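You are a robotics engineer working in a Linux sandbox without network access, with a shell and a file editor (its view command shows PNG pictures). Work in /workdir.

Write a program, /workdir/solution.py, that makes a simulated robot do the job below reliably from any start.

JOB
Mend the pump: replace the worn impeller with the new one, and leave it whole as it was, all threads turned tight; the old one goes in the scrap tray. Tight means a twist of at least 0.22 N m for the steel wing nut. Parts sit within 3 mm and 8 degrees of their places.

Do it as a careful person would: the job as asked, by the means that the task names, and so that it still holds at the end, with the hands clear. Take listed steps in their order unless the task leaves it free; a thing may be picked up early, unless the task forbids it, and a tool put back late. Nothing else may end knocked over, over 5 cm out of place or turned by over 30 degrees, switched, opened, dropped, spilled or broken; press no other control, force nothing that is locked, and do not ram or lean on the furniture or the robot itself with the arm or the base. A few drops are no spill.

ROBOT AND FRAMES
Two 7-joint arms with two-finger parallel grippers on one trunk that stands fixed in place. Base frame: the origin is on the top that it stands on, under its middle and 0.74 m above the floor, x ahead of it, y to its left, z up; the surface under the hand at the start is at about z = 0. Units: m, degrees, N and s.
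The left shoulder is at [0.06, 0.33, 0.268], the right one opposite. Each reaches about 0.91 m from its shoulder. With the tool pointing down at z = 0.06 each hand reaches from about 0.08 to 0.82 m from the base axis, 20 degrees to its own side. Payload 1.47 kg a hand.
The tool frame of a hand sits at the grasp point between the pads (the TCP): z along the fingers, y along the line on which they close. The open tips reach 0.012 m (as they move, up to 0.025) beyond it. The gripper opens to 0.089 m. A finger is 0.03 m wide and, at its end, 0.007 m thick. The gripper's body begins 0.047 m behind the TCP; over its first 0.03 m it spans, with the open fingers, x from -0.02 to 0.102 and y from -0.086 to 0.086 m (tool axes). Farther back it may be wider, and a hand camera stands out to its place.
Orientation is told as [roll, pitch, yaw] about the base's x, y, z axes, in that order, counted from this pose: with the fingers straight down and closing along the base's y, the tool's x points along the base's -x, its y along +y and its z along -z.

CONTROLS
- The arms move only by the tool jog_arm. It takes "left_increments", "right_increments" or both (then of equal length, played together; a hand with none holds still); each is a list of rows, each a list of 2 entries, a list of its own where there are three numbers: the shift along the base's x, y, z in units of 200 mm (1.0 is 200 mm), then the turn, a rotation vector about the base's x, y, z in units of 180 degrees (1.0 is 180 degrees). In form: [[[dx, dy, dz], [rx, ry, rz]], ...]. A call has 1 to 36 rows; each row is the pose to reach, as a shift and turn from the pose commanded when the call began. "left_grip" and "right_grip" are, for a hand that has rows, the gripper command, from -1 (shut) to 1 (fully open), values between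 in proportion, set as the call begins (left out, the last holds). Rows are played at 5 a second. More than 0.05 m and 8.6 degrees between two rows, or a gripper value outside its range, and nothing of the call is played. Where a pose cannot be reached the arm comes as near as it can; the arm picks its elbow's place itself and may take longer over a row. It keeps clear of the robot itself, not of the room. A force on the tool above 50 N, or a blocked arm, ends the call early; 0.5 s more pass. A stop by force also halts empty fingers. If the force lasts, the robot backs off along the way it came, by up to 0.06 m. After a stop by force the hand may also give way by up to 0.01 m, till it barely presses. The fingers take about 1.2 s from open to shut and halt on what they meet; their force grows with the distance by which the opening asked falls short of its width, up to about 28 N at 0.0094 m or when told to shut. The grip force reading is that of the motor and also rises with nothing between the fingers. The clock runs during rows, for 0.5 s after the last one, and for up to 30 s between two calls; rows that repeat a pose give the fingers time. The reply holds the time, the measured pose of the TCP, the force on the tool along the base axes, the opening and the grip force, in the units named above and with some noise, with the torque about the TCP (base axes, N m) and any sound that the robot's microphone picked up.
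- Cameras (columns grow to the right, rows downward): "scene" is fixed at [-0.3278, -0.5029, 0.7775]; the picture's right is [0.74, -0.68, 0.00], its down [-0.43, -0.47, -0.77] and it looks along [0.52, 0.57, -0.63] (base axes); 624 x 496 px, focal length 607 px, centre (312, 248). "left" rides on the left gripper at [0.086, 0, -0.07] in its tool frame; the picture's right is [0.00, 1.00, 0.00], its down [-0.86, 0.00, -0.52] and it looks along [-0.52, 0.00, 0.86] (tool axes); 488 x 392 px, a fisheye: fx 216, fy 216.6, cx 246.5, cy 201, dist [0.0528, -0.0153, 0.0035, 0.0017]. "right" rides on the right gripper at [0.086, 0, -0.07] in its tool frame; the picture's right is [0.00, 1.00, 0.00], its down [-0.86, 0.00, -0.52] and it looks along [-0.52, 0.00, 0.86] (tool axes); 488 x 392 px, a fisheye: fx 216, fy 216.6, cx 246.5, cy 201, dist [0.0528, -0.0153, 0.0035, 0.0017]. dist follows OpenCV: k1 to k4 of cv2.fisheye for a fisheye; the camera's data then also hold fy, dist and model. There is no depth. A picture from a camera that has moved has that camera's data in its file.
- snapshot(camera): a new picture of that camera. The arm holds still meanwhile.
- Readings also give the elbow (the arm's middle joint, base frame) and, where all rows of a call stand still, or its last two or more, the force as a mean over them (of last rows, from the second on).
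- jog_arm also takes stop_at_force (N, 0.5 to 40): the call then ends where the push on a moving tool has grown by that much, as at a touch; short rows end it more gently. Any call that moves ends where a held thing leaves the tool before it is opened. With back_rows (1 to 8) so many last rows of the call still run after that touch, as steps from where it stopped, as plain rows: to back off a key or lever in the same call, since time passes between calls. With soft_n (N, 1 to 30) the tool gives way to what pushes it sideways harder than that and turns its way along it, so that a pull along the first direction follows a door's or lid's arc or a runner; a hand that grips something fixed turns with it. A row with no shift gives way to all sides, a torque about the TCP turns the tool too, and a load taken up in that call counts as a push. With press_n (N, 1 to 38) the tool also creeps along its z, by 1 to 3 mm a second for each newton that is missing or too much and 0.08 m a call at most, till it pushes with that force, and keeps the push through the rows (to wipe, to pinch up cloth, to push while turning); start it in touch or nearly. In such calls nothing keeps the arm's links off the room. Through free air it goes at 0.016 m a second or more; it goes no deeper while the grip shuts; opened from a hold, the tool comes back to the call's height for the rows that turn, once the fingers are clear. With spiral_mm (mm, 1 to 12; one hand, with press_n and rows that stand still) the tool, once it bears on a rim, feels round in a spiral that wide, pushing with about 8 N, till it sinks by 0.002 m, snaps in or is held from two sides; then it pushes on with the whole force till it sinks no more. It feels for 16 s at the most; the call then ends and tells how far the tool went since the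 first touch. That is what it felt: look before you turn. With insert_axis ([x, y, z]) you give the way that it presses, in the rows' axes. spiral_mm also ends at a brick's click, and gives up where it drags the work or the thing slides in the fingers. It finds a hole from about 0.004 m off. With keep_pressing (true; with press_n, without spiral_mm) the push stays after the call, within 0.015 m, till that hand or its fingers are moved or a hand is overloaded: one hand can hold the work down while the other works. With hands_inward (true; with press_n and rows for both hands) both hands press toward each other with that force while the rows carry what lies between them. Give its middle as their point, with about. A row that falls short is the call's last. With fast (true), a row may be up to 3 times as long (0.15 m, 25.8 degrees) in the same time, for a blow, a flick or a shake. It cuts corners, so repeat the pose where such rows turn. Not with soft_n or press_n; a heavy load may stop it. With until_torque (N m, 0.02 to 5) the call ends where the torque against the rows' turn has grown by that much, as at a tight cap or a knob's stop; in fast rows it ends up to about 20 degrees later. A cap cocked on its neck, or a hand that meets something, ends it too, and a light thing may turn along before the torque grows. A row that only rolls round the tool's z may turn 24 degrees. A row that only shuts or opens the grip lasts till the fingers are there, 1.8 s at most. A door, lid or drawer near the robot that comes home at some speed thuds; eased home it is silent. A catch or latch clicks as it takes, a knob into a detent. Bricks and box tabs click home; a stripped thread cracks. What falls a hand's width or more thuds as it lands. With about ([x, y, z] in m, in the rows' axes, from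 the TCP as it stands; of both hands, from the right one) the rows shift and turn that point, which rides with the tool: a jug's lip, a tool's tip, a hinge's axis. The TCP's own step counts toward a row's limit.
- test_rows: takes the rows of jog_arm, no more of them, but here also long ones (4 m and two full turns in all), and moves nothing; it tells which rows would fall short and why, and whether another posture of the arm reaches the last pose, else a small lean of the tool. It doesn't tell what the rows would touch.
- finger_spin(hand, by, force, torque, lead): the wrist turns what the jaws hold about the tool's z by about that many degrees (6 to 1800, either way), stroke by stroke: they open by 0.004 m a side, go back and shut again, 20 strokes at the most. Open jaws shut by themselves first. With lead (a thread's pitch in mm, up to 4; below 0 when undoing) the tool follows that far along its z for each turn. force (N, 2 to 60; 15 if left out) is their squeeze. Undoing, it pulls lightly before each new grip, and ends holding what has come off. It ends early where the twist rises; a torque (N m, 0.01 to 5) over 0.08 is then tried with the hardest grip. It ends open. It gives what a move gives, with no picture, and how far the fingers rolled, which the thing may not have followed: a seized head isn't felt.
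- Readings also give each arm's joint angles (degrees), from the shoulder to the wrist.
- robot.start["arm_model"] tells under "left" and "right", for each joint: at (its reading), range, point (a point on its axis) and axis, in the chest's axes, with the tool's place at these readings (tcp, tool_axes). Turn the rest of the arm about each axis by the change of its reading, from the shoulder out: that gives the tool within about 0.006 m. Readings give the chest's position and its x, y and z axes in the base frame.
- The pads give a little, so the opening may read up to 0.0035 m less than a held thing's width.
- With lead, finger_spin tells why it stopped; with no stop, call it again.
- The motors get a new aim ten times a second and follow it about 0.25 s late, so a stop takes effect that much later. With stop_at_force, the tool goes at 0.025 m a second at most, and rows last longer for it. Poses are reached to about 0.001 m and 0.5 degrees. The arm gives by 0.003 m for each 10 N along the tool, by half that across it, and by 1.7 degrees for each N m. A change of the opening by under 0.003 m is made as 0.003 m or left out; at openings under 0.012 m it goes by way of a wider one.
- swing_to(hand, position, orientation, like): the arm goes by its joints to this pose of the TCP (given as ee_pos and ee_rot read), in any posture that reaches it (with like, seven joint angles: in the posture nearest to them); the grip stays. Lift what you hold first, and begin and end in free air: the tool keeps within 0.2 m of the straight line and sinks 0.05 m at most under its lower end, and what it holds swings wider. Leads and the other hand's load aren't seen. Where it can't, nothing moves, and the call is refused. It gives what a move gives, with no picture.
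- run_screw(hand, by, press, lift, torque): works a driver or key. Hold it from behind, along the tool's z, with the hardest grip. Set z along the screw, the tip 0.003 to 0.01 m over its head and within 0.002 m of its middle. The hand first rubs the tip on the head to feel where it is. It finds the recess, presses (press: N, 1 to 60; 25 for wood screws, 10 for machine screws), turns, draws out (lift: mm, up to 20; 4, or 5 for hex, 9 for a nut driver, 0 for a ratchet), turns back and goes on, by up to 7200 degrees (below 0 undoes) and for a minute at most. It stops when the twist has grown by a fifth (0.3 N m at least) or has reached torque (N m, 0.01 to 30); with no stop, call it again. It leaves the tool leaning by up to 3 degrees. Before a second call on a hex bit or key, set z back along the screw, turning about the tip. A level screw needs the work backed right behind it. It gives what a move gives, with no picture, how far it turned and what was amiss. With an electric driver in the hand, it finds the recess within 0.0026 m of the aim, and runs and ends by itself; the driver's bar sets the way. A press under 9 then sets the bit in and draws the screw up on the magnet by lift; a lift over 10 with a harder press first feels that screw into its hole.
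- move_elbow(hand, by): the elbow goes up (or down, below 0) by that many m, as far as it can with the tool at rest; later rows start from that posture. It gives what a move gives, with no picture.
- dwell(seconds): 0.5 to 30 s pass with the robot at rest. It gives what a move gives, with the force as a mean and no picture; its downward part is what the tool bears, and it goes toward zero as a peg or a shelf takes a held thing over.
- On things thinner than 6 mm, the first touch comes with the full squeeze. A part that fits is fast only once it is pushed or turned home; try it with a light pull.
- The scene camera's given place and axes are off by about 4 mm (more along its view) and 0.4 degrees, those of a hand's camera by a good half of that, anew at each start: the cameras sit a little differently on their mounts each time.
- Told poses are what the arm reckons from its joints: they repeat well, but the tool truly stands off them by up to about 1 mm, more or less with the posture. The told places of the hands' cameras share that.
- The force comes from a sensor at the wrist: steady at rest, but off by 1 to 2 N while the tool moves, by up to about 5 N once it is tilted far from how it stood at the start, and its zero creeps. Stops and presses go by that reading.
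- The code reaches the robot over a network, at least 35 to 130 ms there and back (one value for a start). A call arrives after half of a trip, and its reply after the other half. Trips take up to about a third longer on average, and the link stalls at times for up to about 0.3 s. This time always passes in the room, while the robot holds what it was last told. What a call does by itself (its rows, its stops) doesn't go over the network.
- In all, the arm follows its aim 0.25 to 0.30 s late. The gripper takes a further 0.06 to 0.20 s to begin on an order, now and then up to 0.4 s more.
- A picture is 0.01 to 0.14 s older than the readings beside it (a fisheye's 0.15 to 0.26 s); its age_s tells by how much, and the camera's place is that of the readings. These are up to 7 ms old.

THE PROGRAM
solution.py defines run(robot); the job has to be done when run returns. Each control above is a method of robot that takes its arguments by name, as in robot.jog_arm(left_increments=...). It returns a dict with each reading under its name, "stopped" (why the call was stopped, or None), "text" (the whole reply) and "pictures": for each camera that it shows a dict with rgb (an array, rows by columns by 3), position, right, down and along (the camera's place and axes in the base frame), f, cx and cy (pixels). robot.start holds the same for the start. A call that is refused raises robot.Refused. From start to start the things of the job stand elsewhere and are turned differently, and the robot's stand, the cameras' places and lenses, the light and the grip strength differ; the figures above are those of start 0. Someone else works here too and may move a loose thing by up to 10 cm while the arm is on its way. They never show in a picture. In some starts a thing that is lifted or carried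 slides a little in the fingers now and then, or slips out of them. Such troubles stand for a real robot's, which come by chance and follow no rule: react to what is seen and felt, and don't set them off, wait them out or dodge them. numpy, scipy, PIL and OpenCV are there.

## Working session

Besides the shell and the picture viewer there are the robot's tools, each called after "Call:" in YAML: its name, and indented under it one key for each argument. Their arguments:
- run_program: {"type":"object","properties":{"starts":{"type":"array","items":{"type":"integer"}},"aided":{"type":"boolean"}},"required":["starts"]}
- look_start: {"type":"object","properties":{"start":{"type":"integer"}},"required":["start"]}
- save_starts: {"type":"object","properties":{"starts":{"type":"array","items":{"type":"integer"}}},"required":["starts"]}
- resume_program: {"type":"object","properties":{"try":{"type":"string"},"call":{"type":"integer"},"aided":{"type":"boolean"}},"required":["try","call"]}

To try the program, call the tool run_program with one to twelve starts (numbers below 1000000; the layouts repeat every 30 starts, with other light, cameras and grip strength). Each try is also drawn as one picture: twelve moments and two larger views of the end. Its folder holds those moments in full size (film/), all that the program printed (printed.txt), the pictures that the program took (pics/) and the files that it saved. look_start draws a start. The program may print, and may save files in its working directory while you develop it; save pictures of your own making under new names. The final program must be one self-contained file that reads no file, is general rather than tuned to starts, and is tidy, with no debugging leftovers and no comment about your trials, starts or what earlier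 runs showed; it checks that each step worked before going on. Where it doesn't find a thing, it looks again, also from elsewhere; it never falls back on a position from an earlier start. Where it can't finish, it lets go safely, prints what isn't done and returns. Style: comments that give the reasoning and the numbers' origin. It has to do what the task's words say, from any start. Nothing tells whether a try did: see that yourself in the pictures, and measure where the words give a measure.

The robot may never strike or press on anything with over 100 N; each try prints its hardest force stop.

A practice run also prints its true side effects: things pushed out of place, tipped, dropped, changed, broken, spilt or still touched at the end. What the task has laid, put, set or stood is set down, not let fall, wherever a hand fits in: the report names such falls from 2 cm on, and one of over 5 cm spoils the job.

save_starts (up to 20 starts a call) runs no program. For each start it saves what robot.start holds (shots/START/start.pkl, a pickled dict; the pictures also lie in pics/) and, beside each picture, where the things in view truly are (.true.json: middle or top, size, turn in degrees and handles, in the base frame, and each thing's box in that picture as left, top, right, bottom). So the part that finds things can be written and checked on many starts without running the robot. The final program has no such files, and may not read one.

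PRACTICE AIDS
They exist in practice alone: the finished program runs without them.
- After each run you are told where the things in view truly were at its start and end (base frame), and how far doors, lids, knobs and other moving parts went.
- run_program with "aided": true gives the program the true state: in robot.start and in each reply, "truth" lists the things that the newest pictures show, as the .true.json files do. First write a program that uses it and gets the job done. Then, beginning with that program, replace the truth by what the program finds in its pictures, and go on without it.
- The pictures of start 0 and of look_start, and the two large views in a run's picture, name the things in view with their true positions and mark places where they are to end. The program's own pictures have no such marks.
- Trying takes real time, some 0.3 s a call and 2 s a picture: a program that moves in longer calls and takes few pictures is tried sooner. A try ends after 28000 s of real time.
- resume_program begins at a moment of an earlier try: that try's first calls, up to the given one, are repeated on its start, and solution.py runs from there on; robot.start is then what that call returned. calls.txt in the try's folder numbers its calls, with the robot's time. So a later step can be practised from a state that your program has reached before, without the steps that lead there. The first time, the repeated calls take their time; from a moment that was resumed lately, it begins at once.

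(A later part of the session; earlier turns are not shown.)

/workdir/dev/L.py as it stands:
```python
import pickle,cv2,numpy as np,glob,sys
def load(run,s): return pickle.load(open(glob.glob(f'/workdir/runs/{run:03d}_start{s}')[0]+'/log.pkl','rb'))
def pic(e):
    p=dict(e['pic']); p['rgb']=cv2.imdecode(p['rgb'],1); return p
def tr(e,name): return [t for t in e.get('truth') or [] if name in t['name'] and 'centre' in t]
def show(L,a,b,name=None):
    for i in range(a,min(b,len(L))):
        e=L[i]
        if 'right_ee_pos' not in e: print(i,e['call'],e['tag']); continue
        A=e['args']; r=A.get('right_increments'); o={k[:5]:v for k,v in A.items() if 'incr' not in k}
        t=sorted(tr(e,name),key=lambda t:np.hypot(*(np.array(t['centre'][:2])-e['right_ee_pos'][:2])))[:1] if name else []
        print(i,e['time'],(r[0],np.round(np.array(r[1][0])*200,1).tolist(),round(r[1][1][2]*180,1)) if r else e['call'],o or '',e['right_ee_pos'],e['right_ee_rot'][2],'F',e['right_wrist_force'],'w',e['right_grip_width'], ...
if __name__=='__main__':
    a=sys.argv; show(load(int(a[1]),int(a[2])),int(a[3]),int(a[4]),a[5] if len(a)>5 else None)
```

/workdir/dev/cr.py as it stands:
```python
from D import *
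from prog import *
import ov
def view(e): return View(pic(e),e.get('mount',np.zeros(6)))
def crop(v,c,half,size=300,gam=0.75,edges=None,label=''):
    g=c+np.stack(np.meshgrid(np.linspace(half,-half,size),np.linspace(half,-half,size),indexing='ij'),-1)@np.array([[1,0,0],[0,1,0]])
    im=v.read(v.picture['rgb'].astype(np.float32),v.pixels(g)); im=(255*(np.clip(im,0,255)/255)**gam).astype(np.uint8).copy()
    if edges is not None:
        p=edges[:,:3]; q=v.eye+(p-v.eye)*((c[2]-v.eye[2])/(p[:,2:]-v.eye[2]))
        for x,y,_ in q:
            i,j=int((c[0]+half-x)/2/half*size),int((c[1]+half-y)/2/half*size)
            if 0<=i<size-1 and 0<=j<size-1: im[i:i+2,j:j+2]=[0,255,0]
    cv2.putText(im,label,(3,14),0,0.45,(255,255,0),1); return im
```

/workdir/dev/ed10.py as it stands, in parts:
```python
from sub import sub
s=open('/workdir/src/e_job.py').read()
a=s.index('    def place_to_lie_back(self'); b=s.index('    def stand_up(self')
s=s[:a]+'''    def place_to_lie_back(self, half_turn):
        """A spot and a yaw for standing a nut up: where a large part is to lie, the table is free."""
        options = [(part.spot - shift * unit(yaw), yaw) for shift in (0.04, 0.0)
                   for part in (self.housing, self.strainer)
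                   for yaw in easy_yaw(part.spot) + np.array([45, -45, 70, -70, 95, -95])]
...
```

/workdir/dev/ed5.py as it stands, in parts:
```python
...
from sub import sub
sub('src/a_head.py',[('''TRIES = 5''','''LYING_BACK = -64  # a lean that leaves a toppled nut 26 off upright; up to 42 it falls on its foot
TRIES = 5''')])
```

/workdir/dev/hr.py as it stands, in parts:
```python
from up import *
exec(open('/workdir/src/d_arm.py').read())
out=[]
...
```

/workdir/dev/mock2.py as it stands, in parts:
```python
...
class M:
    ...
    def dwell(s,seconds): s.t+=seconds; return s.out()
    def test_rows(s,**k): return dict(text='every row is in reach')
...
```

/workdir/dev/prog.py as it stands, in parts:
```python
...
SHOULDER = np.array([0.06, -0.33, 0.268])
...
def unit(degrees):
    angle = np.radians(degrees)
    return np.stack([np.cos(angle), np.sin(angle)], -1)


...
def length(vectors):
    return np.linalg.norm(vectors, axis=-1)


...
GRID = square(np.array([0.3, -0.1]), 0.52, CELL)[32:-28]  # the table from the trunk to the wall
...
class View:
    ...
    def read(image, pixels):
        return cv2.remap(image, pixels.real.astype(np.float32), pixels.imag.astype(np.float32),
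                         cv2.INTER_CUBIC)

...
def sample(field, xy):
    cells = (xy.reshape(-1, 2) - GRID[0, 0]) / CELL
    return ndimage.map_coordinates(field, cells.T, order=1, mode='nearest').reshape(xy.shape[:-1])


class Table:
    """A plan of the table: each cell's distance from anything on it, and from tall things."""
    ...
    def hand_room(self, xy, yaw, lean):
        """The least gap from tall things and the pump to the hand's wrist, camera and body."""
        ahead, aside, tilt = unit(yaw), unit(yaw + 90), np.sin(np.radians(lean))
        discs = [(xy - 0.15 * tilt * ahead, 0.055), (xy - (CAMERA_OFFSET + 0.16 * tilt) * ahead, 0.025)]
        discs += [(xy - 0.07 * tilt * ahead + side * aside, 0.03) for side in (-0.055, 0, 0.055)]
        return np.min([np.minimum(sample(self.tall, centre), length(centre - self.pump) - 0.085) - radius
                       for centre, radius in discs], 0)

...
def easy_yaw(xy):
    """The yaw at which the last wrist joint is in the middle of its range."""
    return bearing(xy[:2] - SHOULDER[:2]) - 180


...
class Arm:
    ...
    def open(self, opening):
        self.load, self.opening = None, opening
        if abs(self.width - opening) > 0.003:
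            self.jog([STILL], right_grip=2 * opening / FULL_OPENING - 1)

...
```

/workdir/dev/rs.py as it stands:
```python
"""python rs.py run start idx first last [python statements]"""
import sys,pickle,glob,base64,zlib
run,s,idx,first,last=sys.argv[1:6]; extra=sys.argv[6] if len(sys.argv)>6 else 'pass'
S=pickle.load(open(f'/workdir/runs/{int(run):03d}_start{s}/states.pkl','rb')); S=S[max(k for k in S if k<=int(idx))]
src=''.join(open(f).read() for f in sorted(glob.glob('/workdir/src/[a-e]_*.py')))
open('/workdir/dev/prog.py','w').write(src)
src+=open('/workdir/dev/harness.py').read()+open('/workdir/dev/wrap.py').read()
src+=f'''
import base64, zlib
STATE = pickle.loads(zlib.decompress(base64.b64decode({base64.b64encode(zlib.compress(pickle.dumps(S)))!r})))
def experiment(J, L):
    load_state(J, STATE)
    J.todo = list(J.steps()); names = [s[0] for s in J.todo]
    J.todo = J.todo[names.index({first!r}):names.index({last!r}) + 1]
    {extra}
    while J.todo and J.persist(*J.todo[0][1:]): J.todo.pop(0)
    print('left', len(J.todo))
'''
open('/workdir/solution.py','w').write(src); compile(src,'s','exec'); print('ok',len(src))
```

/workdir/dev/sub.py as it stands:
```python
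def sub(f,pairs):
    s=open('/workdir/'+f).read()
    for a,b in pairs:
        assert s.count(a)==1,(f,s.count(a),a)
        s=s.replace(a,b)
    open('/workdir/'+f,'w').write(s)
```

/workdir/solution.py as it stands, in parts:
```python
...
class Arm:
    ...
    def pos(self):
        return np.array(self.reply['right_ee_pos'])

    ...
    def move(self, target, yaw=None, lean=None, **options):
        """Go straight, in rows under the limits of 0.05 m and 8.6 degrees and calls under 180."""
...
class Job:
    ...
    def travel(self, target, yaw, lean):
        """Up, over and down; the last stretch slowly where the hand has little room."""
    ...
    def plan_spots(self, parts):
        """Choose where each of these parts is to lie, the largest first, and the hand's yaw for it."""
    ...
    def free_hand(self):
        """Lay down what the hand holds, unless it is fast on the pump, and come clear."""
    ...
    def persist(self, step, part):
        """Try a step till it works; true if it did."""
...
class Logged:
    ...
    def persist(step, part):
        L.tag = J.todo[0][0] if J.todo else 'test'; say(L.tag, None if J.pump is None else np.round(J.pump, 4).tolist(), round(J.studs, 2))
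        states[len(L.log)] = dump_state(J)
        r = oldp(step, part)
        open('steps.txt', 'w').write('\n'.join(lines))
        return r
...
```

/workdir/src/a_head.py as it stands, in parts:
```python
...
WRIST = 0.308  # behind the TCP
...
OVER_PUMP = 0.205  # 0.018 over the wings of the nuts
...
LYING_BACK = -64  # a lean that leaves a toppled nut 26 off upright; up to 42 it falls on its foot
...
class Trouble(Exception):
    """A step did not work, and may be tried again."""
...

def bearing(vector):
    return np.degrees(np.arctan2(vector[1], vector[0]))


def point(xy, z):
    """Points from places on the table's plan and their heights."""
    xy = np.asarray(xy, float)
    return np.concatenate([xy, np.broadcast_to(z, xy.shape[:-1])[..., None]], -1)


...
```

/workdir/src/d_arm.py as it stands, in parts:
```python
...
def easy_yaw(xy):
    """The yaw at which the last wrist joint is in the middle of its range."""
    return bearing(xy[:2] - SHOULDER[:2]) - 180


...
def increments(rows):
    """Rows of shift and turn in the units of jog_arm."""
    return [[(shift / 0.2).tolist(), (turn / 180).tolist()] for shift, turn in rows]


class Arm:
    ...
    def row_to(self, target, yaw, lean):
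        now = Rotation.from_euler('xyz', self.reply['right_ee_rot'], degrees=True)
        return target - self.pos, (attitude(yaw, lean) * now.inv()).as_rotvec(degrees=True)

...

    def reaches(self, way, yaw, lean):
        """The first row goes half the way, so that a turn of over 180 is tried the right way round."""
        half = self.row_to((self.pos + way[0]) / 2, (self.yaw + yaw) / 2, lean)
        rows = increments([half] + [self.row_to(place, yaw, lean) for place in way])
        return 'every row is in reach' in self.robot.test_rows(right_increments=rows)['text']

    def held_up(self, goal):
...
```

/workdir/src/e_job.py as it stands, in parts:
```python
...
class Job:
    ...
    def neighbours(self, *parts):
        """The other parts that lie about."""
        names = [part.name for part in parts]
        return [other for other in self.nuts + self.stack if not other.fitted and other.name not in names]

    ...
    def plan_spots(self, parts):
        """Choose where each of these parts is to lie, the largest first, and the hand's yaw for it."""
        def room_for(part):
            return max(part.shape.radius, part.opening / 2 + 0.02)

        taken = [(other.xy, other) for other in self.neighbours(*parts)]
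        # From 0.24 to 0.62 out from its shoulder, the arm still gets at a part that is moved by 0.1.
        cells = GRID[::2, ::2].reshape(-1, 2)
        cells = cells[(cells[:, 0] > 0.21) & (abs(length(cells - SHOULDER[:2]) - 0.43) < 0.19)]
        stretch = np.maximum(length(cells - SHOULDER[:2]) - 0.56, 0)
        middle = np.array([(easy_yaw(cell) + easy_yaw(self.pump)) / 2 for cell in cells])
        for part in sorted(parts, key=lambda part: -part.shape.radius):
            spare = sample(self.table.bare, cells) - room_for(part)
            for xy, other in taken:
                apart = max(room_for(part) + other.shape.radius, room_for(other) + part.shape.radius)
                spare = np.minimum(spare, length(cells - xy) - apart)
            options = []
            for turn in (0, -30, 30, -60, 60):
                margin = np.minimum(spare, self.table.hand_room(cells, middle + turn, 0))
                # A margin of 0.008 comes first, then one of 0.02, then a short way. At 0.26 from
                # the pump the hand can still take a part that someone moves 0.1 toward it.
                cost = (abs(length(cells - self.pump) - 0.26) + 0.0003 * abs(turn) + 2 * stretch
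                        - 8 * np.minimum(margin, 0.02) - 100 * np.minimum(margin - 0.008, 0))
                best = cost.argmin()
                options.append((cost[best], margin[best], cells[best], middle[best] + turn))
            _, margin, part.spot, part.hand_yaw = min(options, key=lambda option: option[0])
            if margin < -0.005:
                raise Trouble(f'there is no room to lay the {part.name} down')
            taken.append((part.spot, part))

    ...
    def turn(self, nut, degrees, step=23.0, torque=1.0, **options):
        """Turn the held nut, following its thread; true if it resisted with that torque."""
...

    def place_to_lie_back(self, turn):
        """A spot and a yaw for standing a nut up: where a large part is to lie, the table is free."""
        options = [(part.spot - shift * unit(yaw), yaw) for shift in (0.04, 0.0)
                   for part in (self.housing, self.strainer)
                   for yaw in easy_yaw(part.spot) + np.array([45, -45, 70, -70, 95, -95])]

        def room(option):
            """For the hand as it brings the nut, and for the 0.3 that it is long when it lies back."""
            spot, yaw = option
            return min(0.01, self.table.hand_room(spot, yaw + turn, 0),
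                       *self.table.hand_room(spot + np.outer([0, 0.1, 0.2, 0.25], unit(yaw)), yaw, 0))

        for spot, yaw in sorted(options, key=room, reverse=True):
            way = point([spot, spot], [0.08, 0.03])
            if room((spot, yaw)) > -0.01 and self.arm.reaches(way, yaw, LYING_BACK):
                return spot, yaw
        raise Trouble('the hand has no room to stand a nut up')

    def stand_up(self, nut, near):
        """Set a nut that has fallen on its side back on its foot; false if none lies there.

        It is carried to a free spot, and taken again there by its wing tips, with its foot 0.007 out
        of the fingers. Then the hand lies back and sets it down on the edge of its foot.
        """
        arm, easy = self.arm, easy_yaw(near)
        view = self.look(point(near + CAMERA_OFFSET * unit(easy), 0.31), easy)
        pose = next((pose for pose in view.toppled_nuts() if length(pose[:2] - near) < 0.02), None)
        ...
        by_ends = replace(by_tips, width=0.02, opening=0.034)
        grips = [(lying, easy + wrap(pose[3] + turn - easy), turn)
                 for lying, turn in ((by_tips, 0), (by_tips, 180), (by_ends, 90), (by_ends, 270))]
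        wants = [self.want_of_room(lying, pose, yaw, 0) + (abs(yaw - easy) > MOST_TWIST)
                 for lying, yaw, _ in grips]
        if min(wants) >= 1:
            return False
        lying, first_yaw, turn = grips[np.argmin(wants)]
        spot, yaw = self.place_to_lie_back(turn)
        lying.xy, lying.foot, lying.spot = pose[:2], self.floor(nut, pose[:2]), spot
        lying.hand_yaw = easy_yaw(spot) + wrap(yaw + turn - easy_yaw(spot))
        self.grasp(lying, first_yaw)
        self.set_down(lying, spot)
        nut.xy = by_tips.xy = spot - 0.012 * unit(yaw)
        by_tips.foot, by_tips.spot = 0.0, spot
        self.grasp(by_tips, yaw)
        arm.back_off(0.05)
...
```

```bash
cd /workdir; cat dev/harness.py dev/wrap.py; cat dev/up.py dev/pm.py; ls runs | tail -20
```

```text
import pickle, time, traceback
class Logged:
    def __init__(s, robot):
        s._r = robot; s.start = robot.start; s.Refused = robot.Refused; s.log = []; s.tag = ''; s.t0 = time.time()
        s.truth = robot.start.get('truth'); s.time = 0
    def note(s, *a):
        print('%d/%.0fs/%.0f' % (len(s.log), s.time, time.time() - s.t0), *a, flush=True)
    def save(s):
        pickle.dump(s.log, open('log.pkl', 'wb'))
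    def __getattr__(s, name):
        def call(**k):
            o = getattr(s._r, name)(**k)
            e = {a: b for a, b in o.items() if a not in ('pictures', 'text') and not a.startswith(('left', 'chest'))}
            e['text'] = [l for l in o['text'].split('\n') if not l.startswith(('left_', 'right_', 'time', 'chest', 'left joints allow', 'right joints allow', 'stops so far'))]
            e['call'] = name; e['tag'] = s.tag
            e['args'] = {a: (b if 'increments' not in a else (len(b), b[-1])) for a, b in k.items()}
            if name == 'snapshot':
                p = dict(o['pictures'][k['camera']]); p['rgb'] = cv2.imencode('.png', p['rgb'])[1]; e['pic'] = p
            if o.get('truth') is not None:
                s.truth = o['truth']; e['truth'] = [t for t in o['truth'] if 'mailer' not in t['name']]
            s.time = o.get('time', s.time)
            s.log.append(e)
            return o
        return call
def dump_state(J):
    S = {k: getattr(J, k) for k in ('mount', 'tray', 'pump', 'studs')}
    S['parts'] = {p.name: {k: getattr(p, k) for k in ('fitted', 'turns', 'xy', 'foot', 'yaw', 'home_yaw', 'spot', 'hand_yaw', 'lean')} for p in J.nuts + J.stack + [getattr(J, 'gasket', J.motor)]}
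    S['table'] = J.table and (J.table.bare.astype(np.float16), J.table.tall.astype(np.float16), J.table.pump)
    S['todo'] = [s[0] for s in getattr(J, 'todo', [])]; S['opening'] = J.arm.opening
    return pickle.loads(pickle.dumps(S))
def load_state(J, S):
    for k in ('mount', 'tray', 'pump', 'studs'): setattr(J, k, S[k])
    for p in J.nuts + J.stack + [J.gasket]:
        for k, v in S['parts'].get(p.name, {}).items(): setattr(p, k, v)
    J.table = Table.__new__(Table); J.table.bare, J.table.tall = (a.astype(float) for a in S['table'][:2]); J.table.pump = S['table'][2]
    J.arm.opening = S['opening']
def run(robot):
    L = Logged(robot); J = Job(L); lines = []; states = {}
    import builtins
    def say(*a):
        lines.append('%d/%.0fs ' % (len(L.log), L.time) + ' '.join(map(str, a)))
    def pr(*a):
        say(*a); builtins.print(lines[-1][:110], flush=True)
    globals()['print'] = pr
    old = View.confirms
    def confirms(v, part, pose, score):
        ok = old(v, part, pose, score)
        for e in L.log[::-1]:
            if 'pic' in e:
                e.setdefault('fits', []).append((part.name, pose.copy(), float(score), bool(ok))); e['mount'] = J.mount.copy(); break
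        say('  see', part.name, np.round(pose, 4).tolist(), round(float(score), 2), ok)
        return ok
    View.confirms = confirms
    oldp = J.persist
    def persist(step, part):
        L.tag = J.todo[0][0] if J.todo else 'test'; say(L.tag, None if J.pump is None else np.round(J.pump, 4).tolist(), round(J.studs, 2))
        states[len(L.log)] = dump_state(J)
        r = oldp(step, part)
        open('steps.txt', 'w').write('\n'.join(lines))
        return r
    J.persist = persist
    try:
        if 'experiment' in globals(): experiment(J, L)
        else: J.mend()
    except Exception:
        pr(traceback.format_exc()[-600:]); builtins.print(traceback.format_exc()[-500:])
    open('steps.txt', 'w').write('\n'.join(lines)); L.save(); pickle.dump(states, open('states.pkl', 'wb'))
from L import *
import os,re
src=''.join(open(f'/workdir/src/{n}.py').read()+'\n\n' for n in ('a_head','b_shape','c_view'))
exec(src)
def collect():
    out=[]
    for d in sorted(glob.glob('/workdir/runs/*_start*')):
        run=int(os.path.basename(d)[:3])
        if run<15 or not os.path.exists(d+'/log.pkl'): continue
        L=pickle.load(open(d+'/log.pkl','rb'))
        for i,e in enumerate(L):
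            if e['call']!='snapshot' or i<1: continue
            p=L[i-1]
            if 'right_ee_pos' not in p or abs(p['right_ee_pos'][2]-0.097)>0.012: continue
            for t in tr(p,'wing nut'):
                if t['centre'][2]<0.03 and np.hypot(*(np.array(t['centre'][:2])-p['right_ee_pos'][:2]))<0.03:
                    out.append((os.path.basename(d),i,e['pic'],t,p['right_ee_rot']))
    return out
if __name__=='__main__':
    o=collect(); pickle.dump(o,open('nuts.pkl','wb')); print(len(o), np.unique([round(x[3]['tilt']/45)*45 for x in o],return_counts=True))
from cr import *
exec(open('wrap.py').read().split('def run(')[0])
def planmap(S,label=''):
    b=S['table'][0].astype(float); t=S['table'][1].astype(float)
    im=np.zeros(b.shape+(3,),np.uint8); im[:]=(150,110,70); im[b<=0]=(90,90,90); im[t<=0]=(0,0,160)
    r=length(GRID-SHOULDER[:2]); im[(abs(r-0.62)<0.003)|(abs(r-0.24)<0.003)]=(255,255,255)
    im=cv2.resize(im[::-1,::-1],None,fx=3,fy=3,interpolation=cv2.INTER_NEAREST)
    def px(xy): return (int((GRID[-1,-1,1]-xy[1])/CELL*3),int((GRID[-1,-1,0]-xy[0])/CELL*3))
    R={'strainer':0.073,'wear ring':0.029,'housing':0.088,'impeller cap':0.009}
    for n,p in S['parts'].items():
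        if p['spot'] is not None: cv2.circle(im,px(p['spot']),int(R.get(n,0.018)/CELL*3),(0,255,0),1)
    cv2.putText(im,label,(3,14),0,0.5,(255,255,0),1)
    return im
if __name__=='__main__':
    ims=[]
    for s in (17,29):
        S=pickle.load(open(f'/workdir/runs/020_start{s}/states.pkl','rb')); ims.append(planmap(S[max(S)],str(s)))
    L=load(23,17); e=[e for e in L if 'pic' in e]
    print([(x.get('fits')) for x in e][:3])
    im=cv2.imread('/workdir/runs/023_start17/film.png'); print(im.shape)
    ov.sheet(ims,2)
032_start36
032_start38
032_start40
033_start34
034_start34
035_start40
036_start40
037_start37
037_start39
037_start41
037_start42
037_start43
037_start44
037_start46
037_start49
037_start50
037_start52
037_start56
037_start58
038_start41
```

```bash
cd /workdir/dev; cat > t_lb.py <<'EOF'
from pm import *
import glob
def options(J_table, turn, others=()):
    T=J_table
    cells = GRID[::4, ::4].reshape(-1, 2)
    cells = cells[(sample(T.bare, cells) > 0.035) & (cells[:,0] > 0.21) & (length(cells - SHOULDER[:2]) < 0.62)]
    out=[]
    for spot in cells:
        for yaw in easy_yaw(spot) + np.array([20,-20,45, -45, 70, -70, 95, -95]):
            line = spot + np.outer([0, 0.1, 0.2, 0.25], unit(yaw))
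            room = min(T.hand_room(spot, yaw+turn, 0), *T.hand_room(line, yaw, 0))
            w = length(spot + 0.277*unit(yaw) - SHOULDER[:2])
            out.append((room, w, *spot, yaw-easy_yaw(spot), sample(T.bare,spot), sample(T.bare,line[1])))
    return np.array(out)
for d in sorted(glob.glob('/workdir/runs/03[27]_start*')):
    S=pickle.load(open(d+'/states.pkl','rb')); S=S[sorted(S)[1]]
    T=Table.__new__(Table); T.bare,T.tall=(a.astype(float) for a in S['table'][:2]); T.pump=S['table'][2]
    o=options(T,0)
    ok=o[(o[:,1]>0.31)&(o[:,1]<0.6)]
    print(d[-11:], len(o), [(ok[:,0]>r).sum() for r in (0.01,0,-0.01,-0.02)], np.round(ok[ok[:,0].argmax()],3).tolist())
EOF
time python t_lb.py; grep -h "test_rows" /workdir/runs/038_start41/calls.txt | head -3; python - <<'EOF'
import pickle
L=pickle.load(open('/workdir/runs/038_start41/log.pkl','rb'))
n=0
for i,e in enumerate(L):
    if e['call']=='test_rows' and 'every row' not in ' '.join(e['text']):
        print(i,e['args'],' '.join(e['text'])[:400]); n+=1
        if n>5: break
EOF
```

```text
/032_start1 2632 [np.int64(206), np.int64(292), np.int64(387), np.int64(488)] [0.159, 0.34, 0.22, -0.4, 95.0, 0.035, 0.038]
032_start15 2944 [np.int64(265), np.int64(358), np.int64(457), np.int64(574)] [0.162, 0.34, 0.22, -0.4, 95.0, 0.038, 0.039]
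032_start18 2720 [np.int64(57), np.int64(105), np.int64(156), np.int64(250)] [0.046, 0.336, 0.22, -0.28, 95.0, 0.078, 0.028]
032_start25 2824 [np.int64(73), np.int64(124), np.int64(187), np.int64(284)] [0.057, 0.313, 0.32, -0.26, 70.0, 0.035, 0.041]
032_start27 3136 [np.int64(113), np.int64(186), np.int64(273), np.int64(387)] [0.057, 0.313, 0.32, -0.26, 70.0, 0.081, 0.041]
032_start29 3008 [np.int64(252), np.int64(338), np.int64(440), np.int64(550)] [0.085, 0.414, 0.34, -0.38, -95.0, 0.039, 0.102]
032_start30 2680 [np.int64(114), np.int64(178), np.int64(233), np.int64(332)] [0.159, 0.34, 0.22, -0.4, 95.0, 0.036, 0.036]
032_start34 2776 [np.int64(87), np.int64(137), np.int64(192), np.int64(279)] [0.078, 0.359, 0.22, -0.2, 95.0, 0.038, 0.022]
032_start35 2536 [np.int64(205), np.int64(285), np.int64(379), np.int64(483)] [0.159, 0.34, 0.22, -0.4, 95.0, 0.036, 0.036]
032_start36 2648 [np.int64(242), np.int64(323), np.int64(409), np.int64(502)] [0.162, 0.34, 0.22, -0.4, 95.0, 0.035, 0.038]
032_start38 3136 [np.int64(226), np.int64(326), np.int64(434), np.int64(548)] [0.159, 0.34, 0.22, -0.4, 95.0, 0.035, 0.039]
032_start40 3112 [np.int64(206), np.int64(285), np.int64(387), np.int64(496)] [0.079, 0.336, 0.22, -0.38, -95.0, 0.043, 0.063]
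037_start37 2624 [np.int64(171), np.int64(249), np.int64(328), np.int64(417)] [0.159, 0.34, 0.22, -0.4, 95.0, 0.036, 0.035]
037_start39 3184 [np.int64(322), np.int64(421), np.int64(521), np.int64(637)] [0.181, 0.345, 0.22, -0.42, 95.0, 0.05, 0.052]
037_start41 2624 [np.int64(98), np.int64(139), np.int64(186), np.int64(248)] [0.159, 0.34, 0.22, -0.4, 95.0, 0.035, 0.038]
037_start42 2440 [np.int64(80), np.int64(120), np.int64(159), np.int64(220)] [0.151, 0.345, 0.22, -0.42, 95.0, 0.035, 0.024]
037_start43 2824 [np.int64(117), np.int64(185), np.int64(279), np.int64(370)] [0.057, 0.313, 0.32, -0.26, 70.0, 0.08, 0.039]
037_start44 2640 [np.int64(75), np.int64(111), np.int64(164), np.int64(241)] [0.07, 0.332, 0.22, -0.34, -95.0, 0.041, 0.084]
037_start46 2544 [np.int64(32), np.int64(69), np.int64(120), np.int64(190)] [0.041, 0.578, 0.22, 0.26, -70.0, 0.114, 0.038]
037_start49 3176 [np.int64(197), np.int64(288), np.int64(392), np.int64(516)] [0.159, 0.34, 0.22, -0.4, 95.0, 0.036, 0.035]
037_start50 3136 [np.int64(249), np.int64(330), np.int64(436), np.int64(543)] [0.079, 0.336, 0.22, -0.38, -95.0, 0.045, 0.089]
037_start52 2528 [np.int64(160), np.int64(214), np.int64(284), np.int64(384)] [0.176, 0.345, 0.22, -0.42, 95.0, 0.046, 0.051]
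037_start56 2648 [np.int64(96), np.int64(138), np.int64(182), np.int64(258)] [0.159, 0.34, 0.22, -0.4, 95.0, 0.036, 0.036]
037_start58 2592 [np.int64(255), np.int64(342), np.int64(429), np.int64(538)] [0.162, 0.34, 0.22, -0.4, 95.0, 0.035, 0.039]
112 191.8 s test_rows
184 315.5 s test_rows
191 324.4 s test_rows
8 {'right_increments': (3, [[0.9472696144188, -0.5509350923328084, -1.3955], [-0.04395506909784529, -0.3778788878620807, -0.36161232858432574]])} right hand would fall short: row 1, 2, 3 (row 1: joint 2, 4 at its end (1 is at the shoulder); short by 0.056 m and 25.0 degrees; another posture of the arm reaches the last pose)
9 {'right_increments': (3, [[0.5015000000000022, 2.036000000000003, -1.3955], [-0.008268625874495804, -0.37385105661116513, -0.30925662066339304]])} right hand would fall short: row 2, 3 (row 2: the arm would meet the other arm; short by 0.046 m and 6.0 degrees; no clear posture reaches the last pose from here; it does with the tool turned by [5.0, -4.0, 14.0] degrees about the base axes)
10 {'right_increments': (3, [[0.8015000000000024, -0.41399999999999865, -1.3955], [0.2224287149277816, -0.2809862001061508, 0.08244504089489078]])} right hand would fall short: row 1, 2, 3 (row 1: joint 4 at its end (1 is at the shoulder); short by 0.059 m and 26.0 degrees; another posture of the arm reaches the last pose)
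11 {'right_increments': (3, [[0.8015000000000024, -0.41399999999999865, -1.3955], [-0.04395506909784529, -0.3778788878620807, -0.36161232858432574]])} right hand would fall short: row 1, 2, 3 (row 1: joint 2, 4 at its end (1 is at the shoulder); short by 0.05 m and 24.0 degrees; another posture of the arm reaches the last pose)
12 {'right_increments': (3, [[0.8015000000000024, -0.41399999999999865, -1.3955], [0.28271648495593066, -0.23004319372846027, 0.2060611917840874]])} right hand would fall short: row 1, 2, 3 (row 1: the arm would meet the robot's body; short by 0.052 m and 24.0 degrees; another posture of the arm reaches the last pose)
13 {'right_increments': (3, [[0.8757408659680943, -0.5997102415600909, -1.3955], [-0.13123773266682512, -0.3782475688645665, -0.4821096268493657]])} right hand would fall short: row 1, 2 (row 1: joint 2, 4 at its end (1 is at the shoulder); short by 0.041 m and 20.0 degrees; another posture of the arm reaches the last pose)
real	0m27.876s
user	0m27.869s
sys	0m0.116s
```

```bash
cd /workdir; cat > /tmp/e1.py <<'EOF'
import sys; sys.path.insert(0,'dev')
from sub import sub
sub('src/a_head.py',[("""def bearing(vector):
    return np.degrees(np.arctan2(vector[1], vector[0]))""","""def bearing(vectors):
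    return np.degrees(np.arctan2(vectors[..., 1], vectors[..., 0]))""")])
sub('src/d_arm.py',[("return bearing(xy[:2] - SHOULDER[:2]) - 180","return bearing(xy[..., :2] - SHOULDER[:2]) - 180"),
('''        half = self.row_to((self.pos + way[0]) / 2, (self.yaw + yaw) / 2, lean)
        rows = increments([half] + [self.row_to(place, yaw, lean) for place in way])
        return 'every row is in reach' in self.robot.test_rows(right_increments=rows)['text']
''','''        leans = np.broadcast_to(leans, len(way))
        rows = [self.row_to((self.pos + way[0]) / 2, (self.yaw + yaw) / 2, leans[0])]
        rows += [self.row_to(place, yaw, lean) for place, lean in zip(way, leans)]
        return 'every row is in reach' in self.robot.test_rows(right_increments=increments(rows))['text']
'''),("def reaches(self, way, yaw, lean):","def reaches(self, way, yaw, leans):")])
s=open('src/e_job.py').read()
a=s.index("    def place_to_lie_back"); b=s.index("    def stand_up")
s=s[:a]+'''    def place_to_lie_back(self, nut, turn):
        """A free spot and a yaw for standing a nut up; it is brought with the hand turned by turn."""
        table, cells = self.table, GRID[::4, ::4].reshape(-1, 2)
        spare = np.min([sample(table.bare, cells)] + [length(cells - other.xy) - other.shape.radius
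                                                      for other in self.neighbours(nut)], 0)
        cells = cells[(spare > 0.04) & (cells[:, 0] > 0.21)]
        turns = np.tile([20, -20, 45, -45, 70, -70, 95, -95], len(cells))
        spots = np.repeat(cells, 8, 0)
        yaws = easy_yaw(spots) + turns
        # Lying back, the hand is 0.3 long, and the near end of its body is only 0.03 over the table.
        room = np.min([table.hand_room(spots, yaws + turn, 0)]
                      + [table.hand_room(spots + back * unit(yaws), yaws, 0) for back in (0, 0.1, 0.2, 0.25)], 0)
        low_room = np.min([sample(table.bare, spots + 0.07 * unit(yaws + side)) for side in (-50, 0, 50)], 0)
        # The arm does it best with both the TCP and the wrist some 0.42 out from the shoulder.
        wrists = spots + WRIST * np.sin(np.radians(-LYING_BACK)) * unit(yaws)
        cost = (sum(abs(length(xy - SHOULDER[:2]) - 0.42) for xy in (spots, wrists)) + 0.001 * abs(turns)
                - 10 * np.minimum(room, 0.01) - 5 * np.minimum(low_room, 0.02))
        for best in np.argsort(np.where(room > -0.01, cost, np.inf))[:min(60, sum(room > -0.01))]:
            way = point([spots[best]] * 4, [OVER_PUMP, 0.08, 0.08, 0.02])
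            if self.arm.reaches(way, yaws[best], [0, 0, LYING_BACK, LYING_BACK]):
                return spots[best], yaws[best]
        raise Trouble('the hand has no room to stand a nut up')

'''+s[b:]
s=s.replace("spot, yaw = self.place_to_lie_back(turn)","spot, yaw = self.place_to_lie_back(nut, turn)")
s=s.replace("middle = np.array([(easy_yaw(cell) + easy_yaw(self.pump)) / 2 for cell in cells])","middle = (easy_yaw(cells) + easy_yaw(self.pump)) / 2")
open('src/e_job.py','w').write(s)
EOF
python /tmp/e1.py; grep -n "bearing(\|easy_yaw(" src/*.py | grep -v "easy_yaw(xy)\|easy_yaw(self.pump)" ; cd dev; python rs.py 37 41 182 'take off the second wing nut' 'take off the second wing nut' 'n=J.nuts[1]; n.fitted=False; n.turns=6; n.xy=np.array([0.3466,-0.1256])'
```

```text
src/a_head.py:77:def bearing(vectors):
src/c_view.py:95:        ways = unit(bearing(self.eye[:2] - xy) + np.arange(-60, 61, 3))
src/c_view.py:101:        away = bearing(nut[:2] - self.eye[:2])
src/d_arm.py:10:    return bearing(xy[..., :2] - SHOULDER[:2]) - 180
src/d_arm.py:45:        rough = easy_yaw(self.pos) - self.reply['right_joint angles'][6]
src/d_arm.py:100:        aside = (self.reply['right_elbow'] - SHOULDER)[:2] @ unit(easy_yaw(self.pos) + 90)
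src/e_job.py:87:            poses = [(point(near, z), easy_yaw(near) + turn) for turn in (0, 70, -70)] + poses
src/e_job.py:213:        easy = easy_yaw(self.home(part))
src/e_job.py:445:        arm, middle = self.arm, easy_yaw(nut.xy)
src/e_job.py:472:        yaws = easy_yaw(spots) + turns
src/e_job.py:493:        arm, easy = self.arm, easy_yaw(near)
src/e_job.py:509:        lying.hand_yaw = easy_yaw(spot) + wrap(yaw + turn - easy_yaw(spot))
ok 104159
```

Call:
resume_program:
  try: "037_start41"
  call: 182
  aided: true

```text
start 41: the program ran to its end; ended at 379 s after 55 calls; force stops 0; side effects: none; picture: runs/039_start41/film.png
truly, at the start (base frame, m): pump gasket middle [0.175, 0.05, 0.101], turned -90.0 degrees; new impeller middle [0.102, -0.185, 0.013], turned -35.0 degrees; pump housing middle [0.184, 0.042, 0.129], turned -90.0 degrees; pump strainer middle [0.175, 0.05, 0.164], turned -90.0 degrees; steel wing nut middle [0.237, 0.05, 0.177], turned -90.0 degrees; steel wing nut middle [0.144, 0.104, 0.177], turned -90.0 degrees; steel wing nut middle [0.144, -0.004, 0.177], turned -90.0 degrees; scrap tray top [0.274, -0.18, 0.004], turned 56.0 degrees; pump leaflet middle [0.514, -0.003, 0.133], turned -95.0 degrees; scrap tray middle [0.274, -0.18, 0.014], turned -124.0 degrees; pump motor middle [0.175, 0.05, 0.088], turned -90.0 degrees
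truly, at the end (base frame, m): pump gasket middle [0.175, 0.05, 0.102], turned -90.0 degrees; new impeller middle [0.102, -0.185, 0.013], turned -35.0 degrees; pump housing middle [0.184, 0.042, 0.129], turned -90.0 degrees; pump strainer middle [0.175, 0.05, 0.164], turned -90.0 degrees; steel wing nut middle [0.21, 0.27, 0.01], turned -124.0 degrees; steel wing nut middle [0.51, -0.31, 0.01], turned -142.0 degrees; steel wing nut middle [0.144, -0.003, 0.177], turned -90.0 degrees; scrap tray top [0.274, -0.18, 0.004], turned 56.0 degrees; scrap tray middle [0.274, -0.18, 0.014], turned -124.0 degrees; slide box middle [0.28, -0.46, 0.01], turned -94.0 degrees; pump leaflet middle [0.514, -0.003, 0.133], turned -95.0 degrees; mailer leaflet middle [0.534, -0.71, 0.133], turned -90.0 degrees
truly, parts that move: green mailer left inner wall turns from 90 (shut) to 0 (open) degrees: -0 at the start, -0 to -0 on the way, -0 at the end; green mailer left outer wall turns from 90 (shut) to 0 (open) degrees: -0 at the start, -0 to -0 on the way, -0 at the end; green mailer left lid wing turns from 90 (shut) to 0 (open) degrees: 0 at the start, 0 to 0 on the way, 0 at the end; green mailer tuck flap turns from 90 (shut) to 0 (open) degrees: -0 at the start, -0 to -0 on the way, -0 at the end; green mailer left back ear turns from 90 (shut) to 0 (open) degrees: 0 at the start, 0 to 0 on the way, 0 at the end
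55/379s left 0
```

View /workdir/runs/039_start41/film.png

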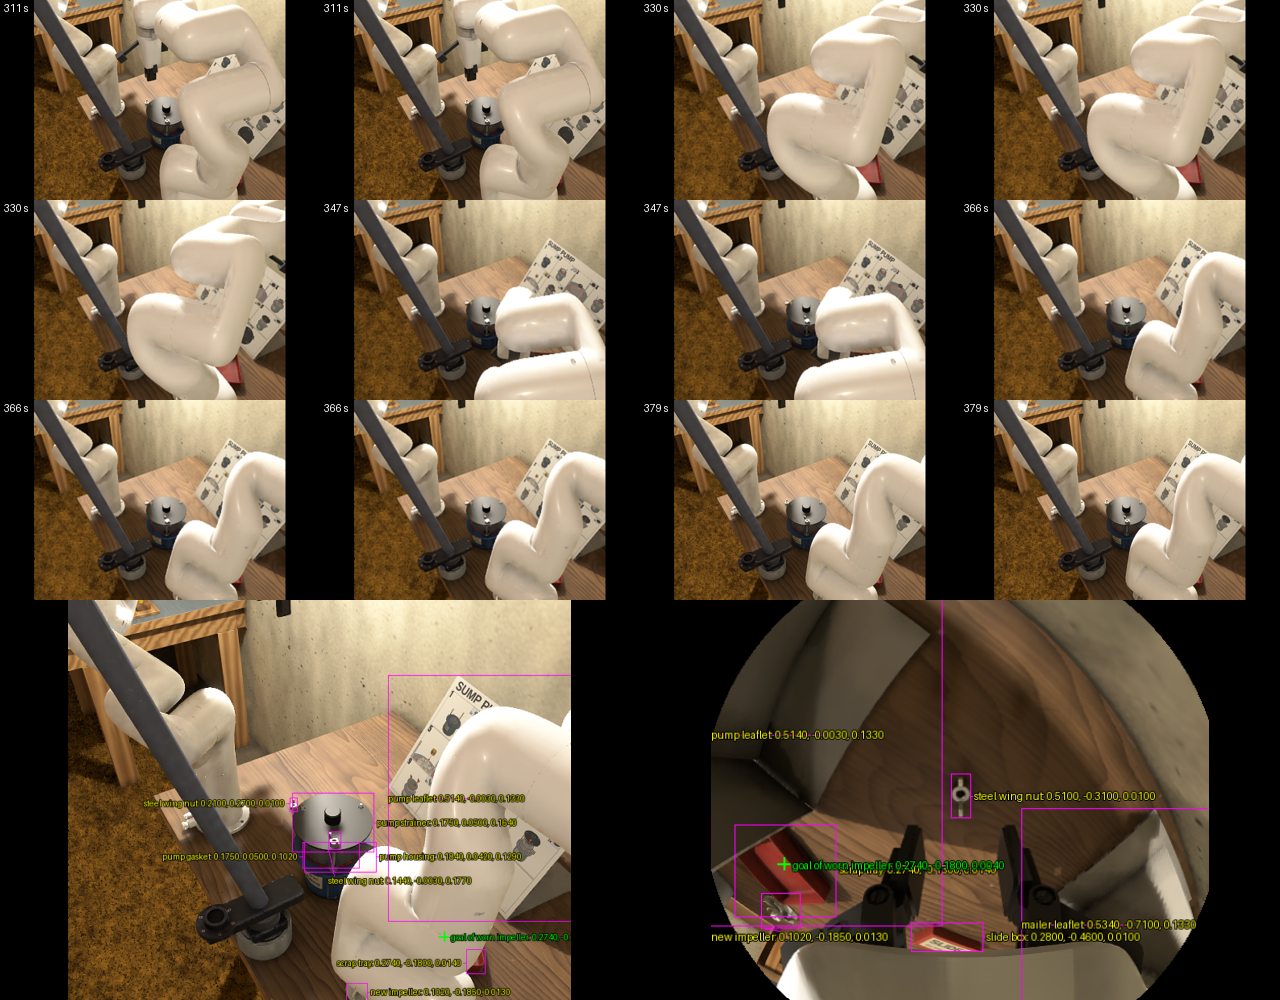

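```bash
cd /workdir; cat runs/039_start41/steps.txt; python dev/L.py 39 41 0 60 | cut -c1-190
```

```text
0/0s take off the second wing nut [0.1749, 0.0513] 0.0
18/338s   see second wing nut [0.2443, 0.0857, 0.0, -113.6847] 0.22 False
30/347s   see second wing nut [0.1191, -0.1824, 0.0, 35.9912] 0.3 False
40/360s   see second wing nut [0.5096, -0.3095, 0.0, 21.0599] 1.53 True
55/379s   see second wing nut [0.5107, -0.3088, 0.0, 37.9383] 1.59 True
55/379s left 00 316.5 (1, [0.0, 0.0, 0.0], 0.0) {'right': -0.05617977528089879} [0.5096, -0.3096, 0.3137] -141.8 F [-0.1, -0.2, 0.3] w 0.0422 ['heard: thud']
1 test_rows take off the second wing nut
2 318.7 (7, [-163.0, 184.0, 11.3], -2.7)  [0.3461, -0.1258, 0.3252] -144.3 F [-0.1, -0.3, 0.3] w 0.0422 
3 319.8 dwell {'secon': 0.5} [0.3464, -0.1256, 0.3249] -144.3 F [0.0, -0.2, 0.4] w 0.0422 
4 snapshot take off the second wing nut
5 test_rows take off the second wing nut
6 323.4 (10, [0.2, 0.0, 0.1], 69.8)  [0.3471, -0.1259, 0.3252] -74.7 F [-0.3, -0.1, 0.4] w 0.0422 
7 324.6 dwell {'secon': 0.5} [0.3469, -0.1258, 0.3251] -74.9 F [0.0, -0.2, 0.5] w 0.0422 
8 snapshot take off the second wing nut
9 test_rows take off the second wing nut
10 329.9 (19, [-0.3, 0.2, -0.1], -139.6)  [0.3463, -0.1252, 0.3245] 145.7 F [-0.2, -0.3, 0.6] w 0.0422 
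11 331.0 dwell {'secon': 0.5} [0.3464, -0.1253, 0.3246] 145.8 F [-0.1, -0.1, 0.6] w 0.0422 
12 snapshot take off the second wing nut
13 test_rows take off the second wing nut
14 335.3 (14, [-82.2, 261.5, -14.6], 96.0)  [0.2651, 0.136, 0.3108] -116.3 F [-0.3, -0.7, 0.1] w 0.0422 
15 337.2 (6, [-11.0, -13.1, -214.3], 0.1)  [0.2541, 0.1235, 0.0966] -116.1 F [-0.5, -0.6, 0.8] w 0.0422 
16 338.3 dwell {'secon': 0.5} [0.254, 0.1231, 0.0965] -116.1 F [-0.3, -0.9, 0.2] w 0.0422 
17 snapshot take off the second wing nut
18 test_rows take off the second wing nut
19 test_rows take off the second wing nut
20 test_rows take off the second wing nut
21 test_rows take off the second wing nut
22 test_rows take off the second wing nut
23 test_rows take off the second wing nut
24 340.8 (4, [22.2, 43.6, 133.5], 0.0)  [0.2755, 0.1674, 0.2301] -116.1 F [-0.8, -0.8, 0.1] w 0.0422 
25 343.3 (9, [-113.4, -300.8, -0.1], -11.9)  [0.1621, -0.1345, 0.2294] -127.8 F [-0.2, -0.3, 0.6] w 0.0422 
26 344.6 move_elbow {'hand': 'right', 'by': 0.3} [0.1623, -0.1338, 0.2296] -128.1 F [-0.4, -0.6, 0.5] w 0.0422 ['right hand out of reach, app']
27 346.0 (4, [-17.7, -21.9, -133.1], -0.1)  [0.1443, -0.1569, 0.0967] -128.0 F [0.0, -0.5, 0.3] w 0.0422 
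28 347.2 dwell {'secon': 0.5} [0.1445, -0.1568, 0.0969] -128.1 F [0.0, -0.4, 0.5] w 0.0422 
29 snapshot take off the second wing nut
30 test_rows take off the second wing nut
31 349.4 (6, [27.9, 35.6, 213.1], 0.0)  [0.1729, -0.1211, 0.3097] -128.0 F [-0.2, -0.5, 0.4] w 0.0422 
32 352.6 (9, [247.1, -208.9, 20.3], -51.8)  [0.4198, -0.3284, 0.33] -179.8 F [-0.1, -0.2, 0.4] w 0.0422 
33 353.8 dwell {'secon': 0.5} [0.4197, -0.3284, 0.33] -179.9 F [0.0, -0.2, 0.3] w 0.0422 
34 snapshot take off the second wing nut
35 test_rows take off the second wing nut
36 356.7 (3, [88.6, 19.4, -20.0], 21.2)  [0.5081, -0.3091, 0.3094] -158.9 F [0.0, -0.1, 0.4] w 0.0422 
37 358.6 (6, [0.2, 0.1, -212.9], 0.2)  [0.5086, -0.3103, 0.0975] -159.0 F [-0.1, -0.2, 0.5] w 0.0422 
38 359.7 dwell {'secon': 0.5} [0.5082, -0.3101, 0.0975] -158.9 F [0.0, -0.2, 0.3] w 0.0422 
39 snapshot take off the second wing nut
40 360.8 (1, [1.4, 0.6, -24.0], -0.0)  [0.5102, -0.3094, 0.0734] -158.5 F [0.0, -0.4, 0.6] w 0.0422 
41 363.3 (9, [-0.6, -0.1, -44.9], 0.0) {'stop_': 5} [0.5089, -0.3089, 0.0283] -158.5 F [0.0, -0.2, 0.4] w 0.0422 
42 364.1 (1, [0.5, -0.4, 0.1], -0.3)  [0.5099, -0.3091, 0.0284] -158.9 F [0.0, -0.2, 0.5] w 0.0422 
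43 365.0 (1, [-0.2, -0.3, 0.1], -0.0)  [0.5098, -0.3093, 0.0284] -159.0 F [0.0, -0.4, 0.5] w 0.0422 
44 365.9 (1, [-0.1, -0.2, 0.1], 0.0)  [0.5093, -0.3101, 0.0287] -158.9 F [0.1, -0.6, 0.4] w 0.0422 
45 367.5 (1, [0.0, 0.0, 0.0], 0.0) {'right': -1} [0.5092, -0.3101, 0.0286] -158.9 F [0.1, -0.6, 0.3] w 0.0147 
46 368.9 (3, [0.8, 0.1, 64.9], 16.8)  [0.5095, -0.3101, 0.0937] -142.1 F [0.0, -0.4, 0.2] w 0.0147 
47 371.7 (9, [-0.0, -0.0, -53.2], 0.0) {'stop_': 4} [0.51, -0.3101, 0.0396] -142.2 F [0.0, -0.2, 0.4] w 0.0147 
48 374.1 (9, [-0.0, -0.0, -16.1], 0.0) {'stop_': 2.5} [0.5105, -0.3098, 0.0284] -142.2 F [-0.3, -0.5, 1.0] w 0.0147 [' the force on the tool chang']
49 375.6 (1, [0.0, 0.0, 0.0], 0.0) {'right': -0.05617977528089879} [0.5105, -0.3098, 0.0284] -142.2 F [0.1, -0.3, 0.5] w 0.0419 
50 376.7 (2, [0.0, 0.0, 45.0], -0.0)  [0.5098, -0.3101, 0.0729] -142.1 F [0.4, -0.4, 0.3] w 0.0419 
51 test_rows take off the second wing nut
52 377.7 (1, [0.7, 0.3, 23.6], -0.1)  [0.5112, -0.3097, 0.0976] -142.2 F [0.2, -0.4, 0.5] w 0.0419 
53 378.8 dwell {'secon': 0.5} [0.5112, -0.3097, 0.0973] -142.2 F [-0.1, -0.3, 0.3] w 0.0419 
54 snapshot take off the second wing nut
```

```bash
cd /workdir/dev; cat x3.py | head -60
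```

```text
def probe(J, L):
    nut, arm = J.nuts[0], J.arm
    J.plan_spots(J.nuts[1:] + J.covers)
    rng = np.random.default_rng(SEED)
    def state():
        ts = [t for t in L.truth if 'wing nut' in t['name'] and 'centre' in t and t['centre'][2] < 0.1]
        return [(t['centre'][:2], t['tilt']) for t in ts]
    for k in range(DROPS + 1):
        ok = J.persist(J.pick_up, nut)
        print(k, 'picked', ok, state())
        if not ok or k == DROPS: break
        while True:
            xy = np.array([rng.uniform(0.25, 0.5), rng.uniform(-0.35, 0.0)]); yaw = easy_yaw(xy) + rng.uniform(-80, 80)
            if sample(J.table.bare, xy) > 0.05 and J.table.hand_room(xy + np.outer([0, 0.1, 0.2], unit(yaw)), yaw, 0).min() > 0.01: break
        J.travel(point(xy, 0.1), yaw, 0.0)
        try: arm.move(arm.pos, arm.yaw, -4 * rng.integers(8, 13))
        except Trouble: pass
        arm.open(nut.opening); J.robot.dwell(seconds=1.5)
        print(k, 'dropped', state())
        J.free_hand()
    if ok: J.free_hand()
```

```bash
cd /workdir/dev; cat > mkdrop.py <<'EOF'
"""python mkdrop.py run start idx seed drops : probe that drops the second nut (held at the resume point) again and again"""
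import sys,subprocess
run,s,idx,seed,drops=sys.argv[1:6]
subprocess.run(['python','rs.py',run,s,idx,'take off the second wing nut','take off the second wing nut','probe(J,L); J.todo=[]'])
src=open('/workdir/solution.py').read()+f'''
def probe(J, L):
    nut, arm = J.nuts[1], J.arm
    nut.fitted=False; nut.turns=6; nut.xy=arm.pos[:2]
    rng = np.random.default_rng({seed})
    def state():
        ts = [t for t in L.truth if 'wing nut' in t['name'] and 'centre' in t and t['centre'][2] < 0.1]
        return [(t['centre'][:2], t['tilt']) for t in ts]
    J.plan_spots([nut]+J.nuts[2:] + J.covers)
    if abs(arm.width-0.0147)>0.003: J.persist(J.pick_up, nut)
    for k in range({drops}):
        arm.load=None
        while True:
            xy = np.array([rng.uniform(0.25, 0.5), rng.uniform(-0.35, 0.2)]); yaw = easy_yaw(xy) + rng.uniform(-80, 80)
            if sample(J.table.bare, xy) > 0.03 and J.table.hand_room(xy + np.outer([0, 0.1, 0.2], unit(yaw)), yaw, 0).min() > 0.0 and arm.reaches(point([xy]*3,[0.2,0.08,0.08]),yaw,[0,0,-50]): break
        J.travel(point(xy, 0.08), yaw, 0.0)
        try: arm.move(arm.pos, arm.yaw, -4 * rng.integers(11, 13))
        except Trouble: pass
        arm.open(nut.opening); J.robot.dwell(seconds=1.5); nut.xy=xy
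        print(k, 'dropped', state())
        J.free_hand()
        ok = J.persist(J.pick_up, nut)
        print(k, 'picked', ok, state())
        if not ok: break
    if ok: J.free_hand()
'''
open('/workdir/solution.py','w').write(src); compile(src,'s','exec')
EOF
python mkdrop.py 37 41 182 1 5
```

```text
ok 104109
```

Call:
resume_program:
  try: "037_start41"
  call: 182
  aided: true

```text
start 41: the program ran to its end; ended at 505 s after 153 calls; force stops 0; side effects: none; picture: runs/040_start41/film.png
truly, at the start (base frame, m): pump gasket middle [0.175, 0.05, 0.101], turned -90.0 degrees; new impeller middle [0.102, -0.185, 0.013], turned -35.0 degrees; pump housing middle [0.184, 0.042, 0.129], turned -90.0 degrees; pump strainer middle [0.175, 0.05, 0.164], turned -90.0 degrees; steel wing nut middle [0.237, 0.05, 0.177], turned -90.0 degrees; steel wing nut middle [0.144, 0.104, 0.177], turned -90.0 degrees; steel wing nut middle [0.144, -0.004, 0.177], turned -90.0 degrees; scrap tray top [0.274, -0.18, 0.004], turned 56.0 degrees; pump leaflet middle [0.514, -0.003, 0.133], turned -95.0 degrees; scrap tray middle [0.274, -0.18, 0.014], turned -124.0 degrees; pump motor middle [0.175, 0.05, 0.088], turned -90.0 degrees
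truly, at the end (base frame, m): pump gasket middle [0.175, 0.05, 0.102], turned -90.0 degrees; new impeller middle [0.102, -0.185, 0.013], turned -35.0 degrees; pump housing middle [0.184, 0.042, 0.129], turned -90.0 degrees; pump strainer middle [0.175, 0.05, 0.164], turned -90.0 degrees; steel wing nut middle [0.21, 0.27, 0.01], turned -124.0 degrees; steel wing nut middle [0.43, -0.312, 0.007], turned -25.0 degrees; steel wing nut middle [0.144, -0.003, 0.177], turned -90.0 degrees; scrap tray top [0.274, -0.18, 0.004], turned 56.0 degrees; slide box middle [0.28, -0.46, 0.01], turned -94.0 degrees; scrap tray middle [0.274, -0.18, 0.014], turned -124.0 degrees; pump leaflet middle [0.514, -0.003, 0.133], turned -95.0 degrees; green mailer left lid wing middle [0.274, -0.614, 0.002], turned to 0.0 degrees (shut 90.0, open 0.0)
truly, parts that move: green mailer left lid wing turns from 90 (shut) to 0 (open) degrees: 0 at the start, 0 to 0 on the way, 0 at the end; green mailer left inner wall turns from 90 (shut) to 0 (open) degrees: -0 at the start, -0 to -0 on the way, -0 at the end; green mailer left back ear turns from 90 (shut) to 0 (open) degrees: 0 at the start, 0 to 0 on the way, 0 at the end; green mailer left outer wall turns from 90 (shut) to 0 (open) degrees: -0 at the start, -0 to -0 on the way, -0 at the end; green mailer left wall top turns from 90 (shut) to 0 (open) degrees: -0 at the start, -0 to -0 on the way, -0 at the end
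6/326s 0 dropped [([0.21, 0.27], 0), ([0.438, -0.3], 180)]
23/346s Trouble: the second wing nut stood on its head
53/384s Trouble: the hand did not get to [ 0.429 -0.312  0.31 ]
78/413s Trouble: the hand did not get to [ 0.429 -0.312  0.31 ]
103/443s Trouble: the hand did not get to [ 0.429 -0.312  0.31 ]
128/474s Trouble: the hand did not get to [ 0.429 -0.312  0.31 ]
153/504s Trouble: the hand did not get to [ 0.429 -0.312  0.31 ]
153/504s 0 picked False [([0.21, 0.27], 0), ([0.43, -0.312], 90)]
153/504s left 0
```

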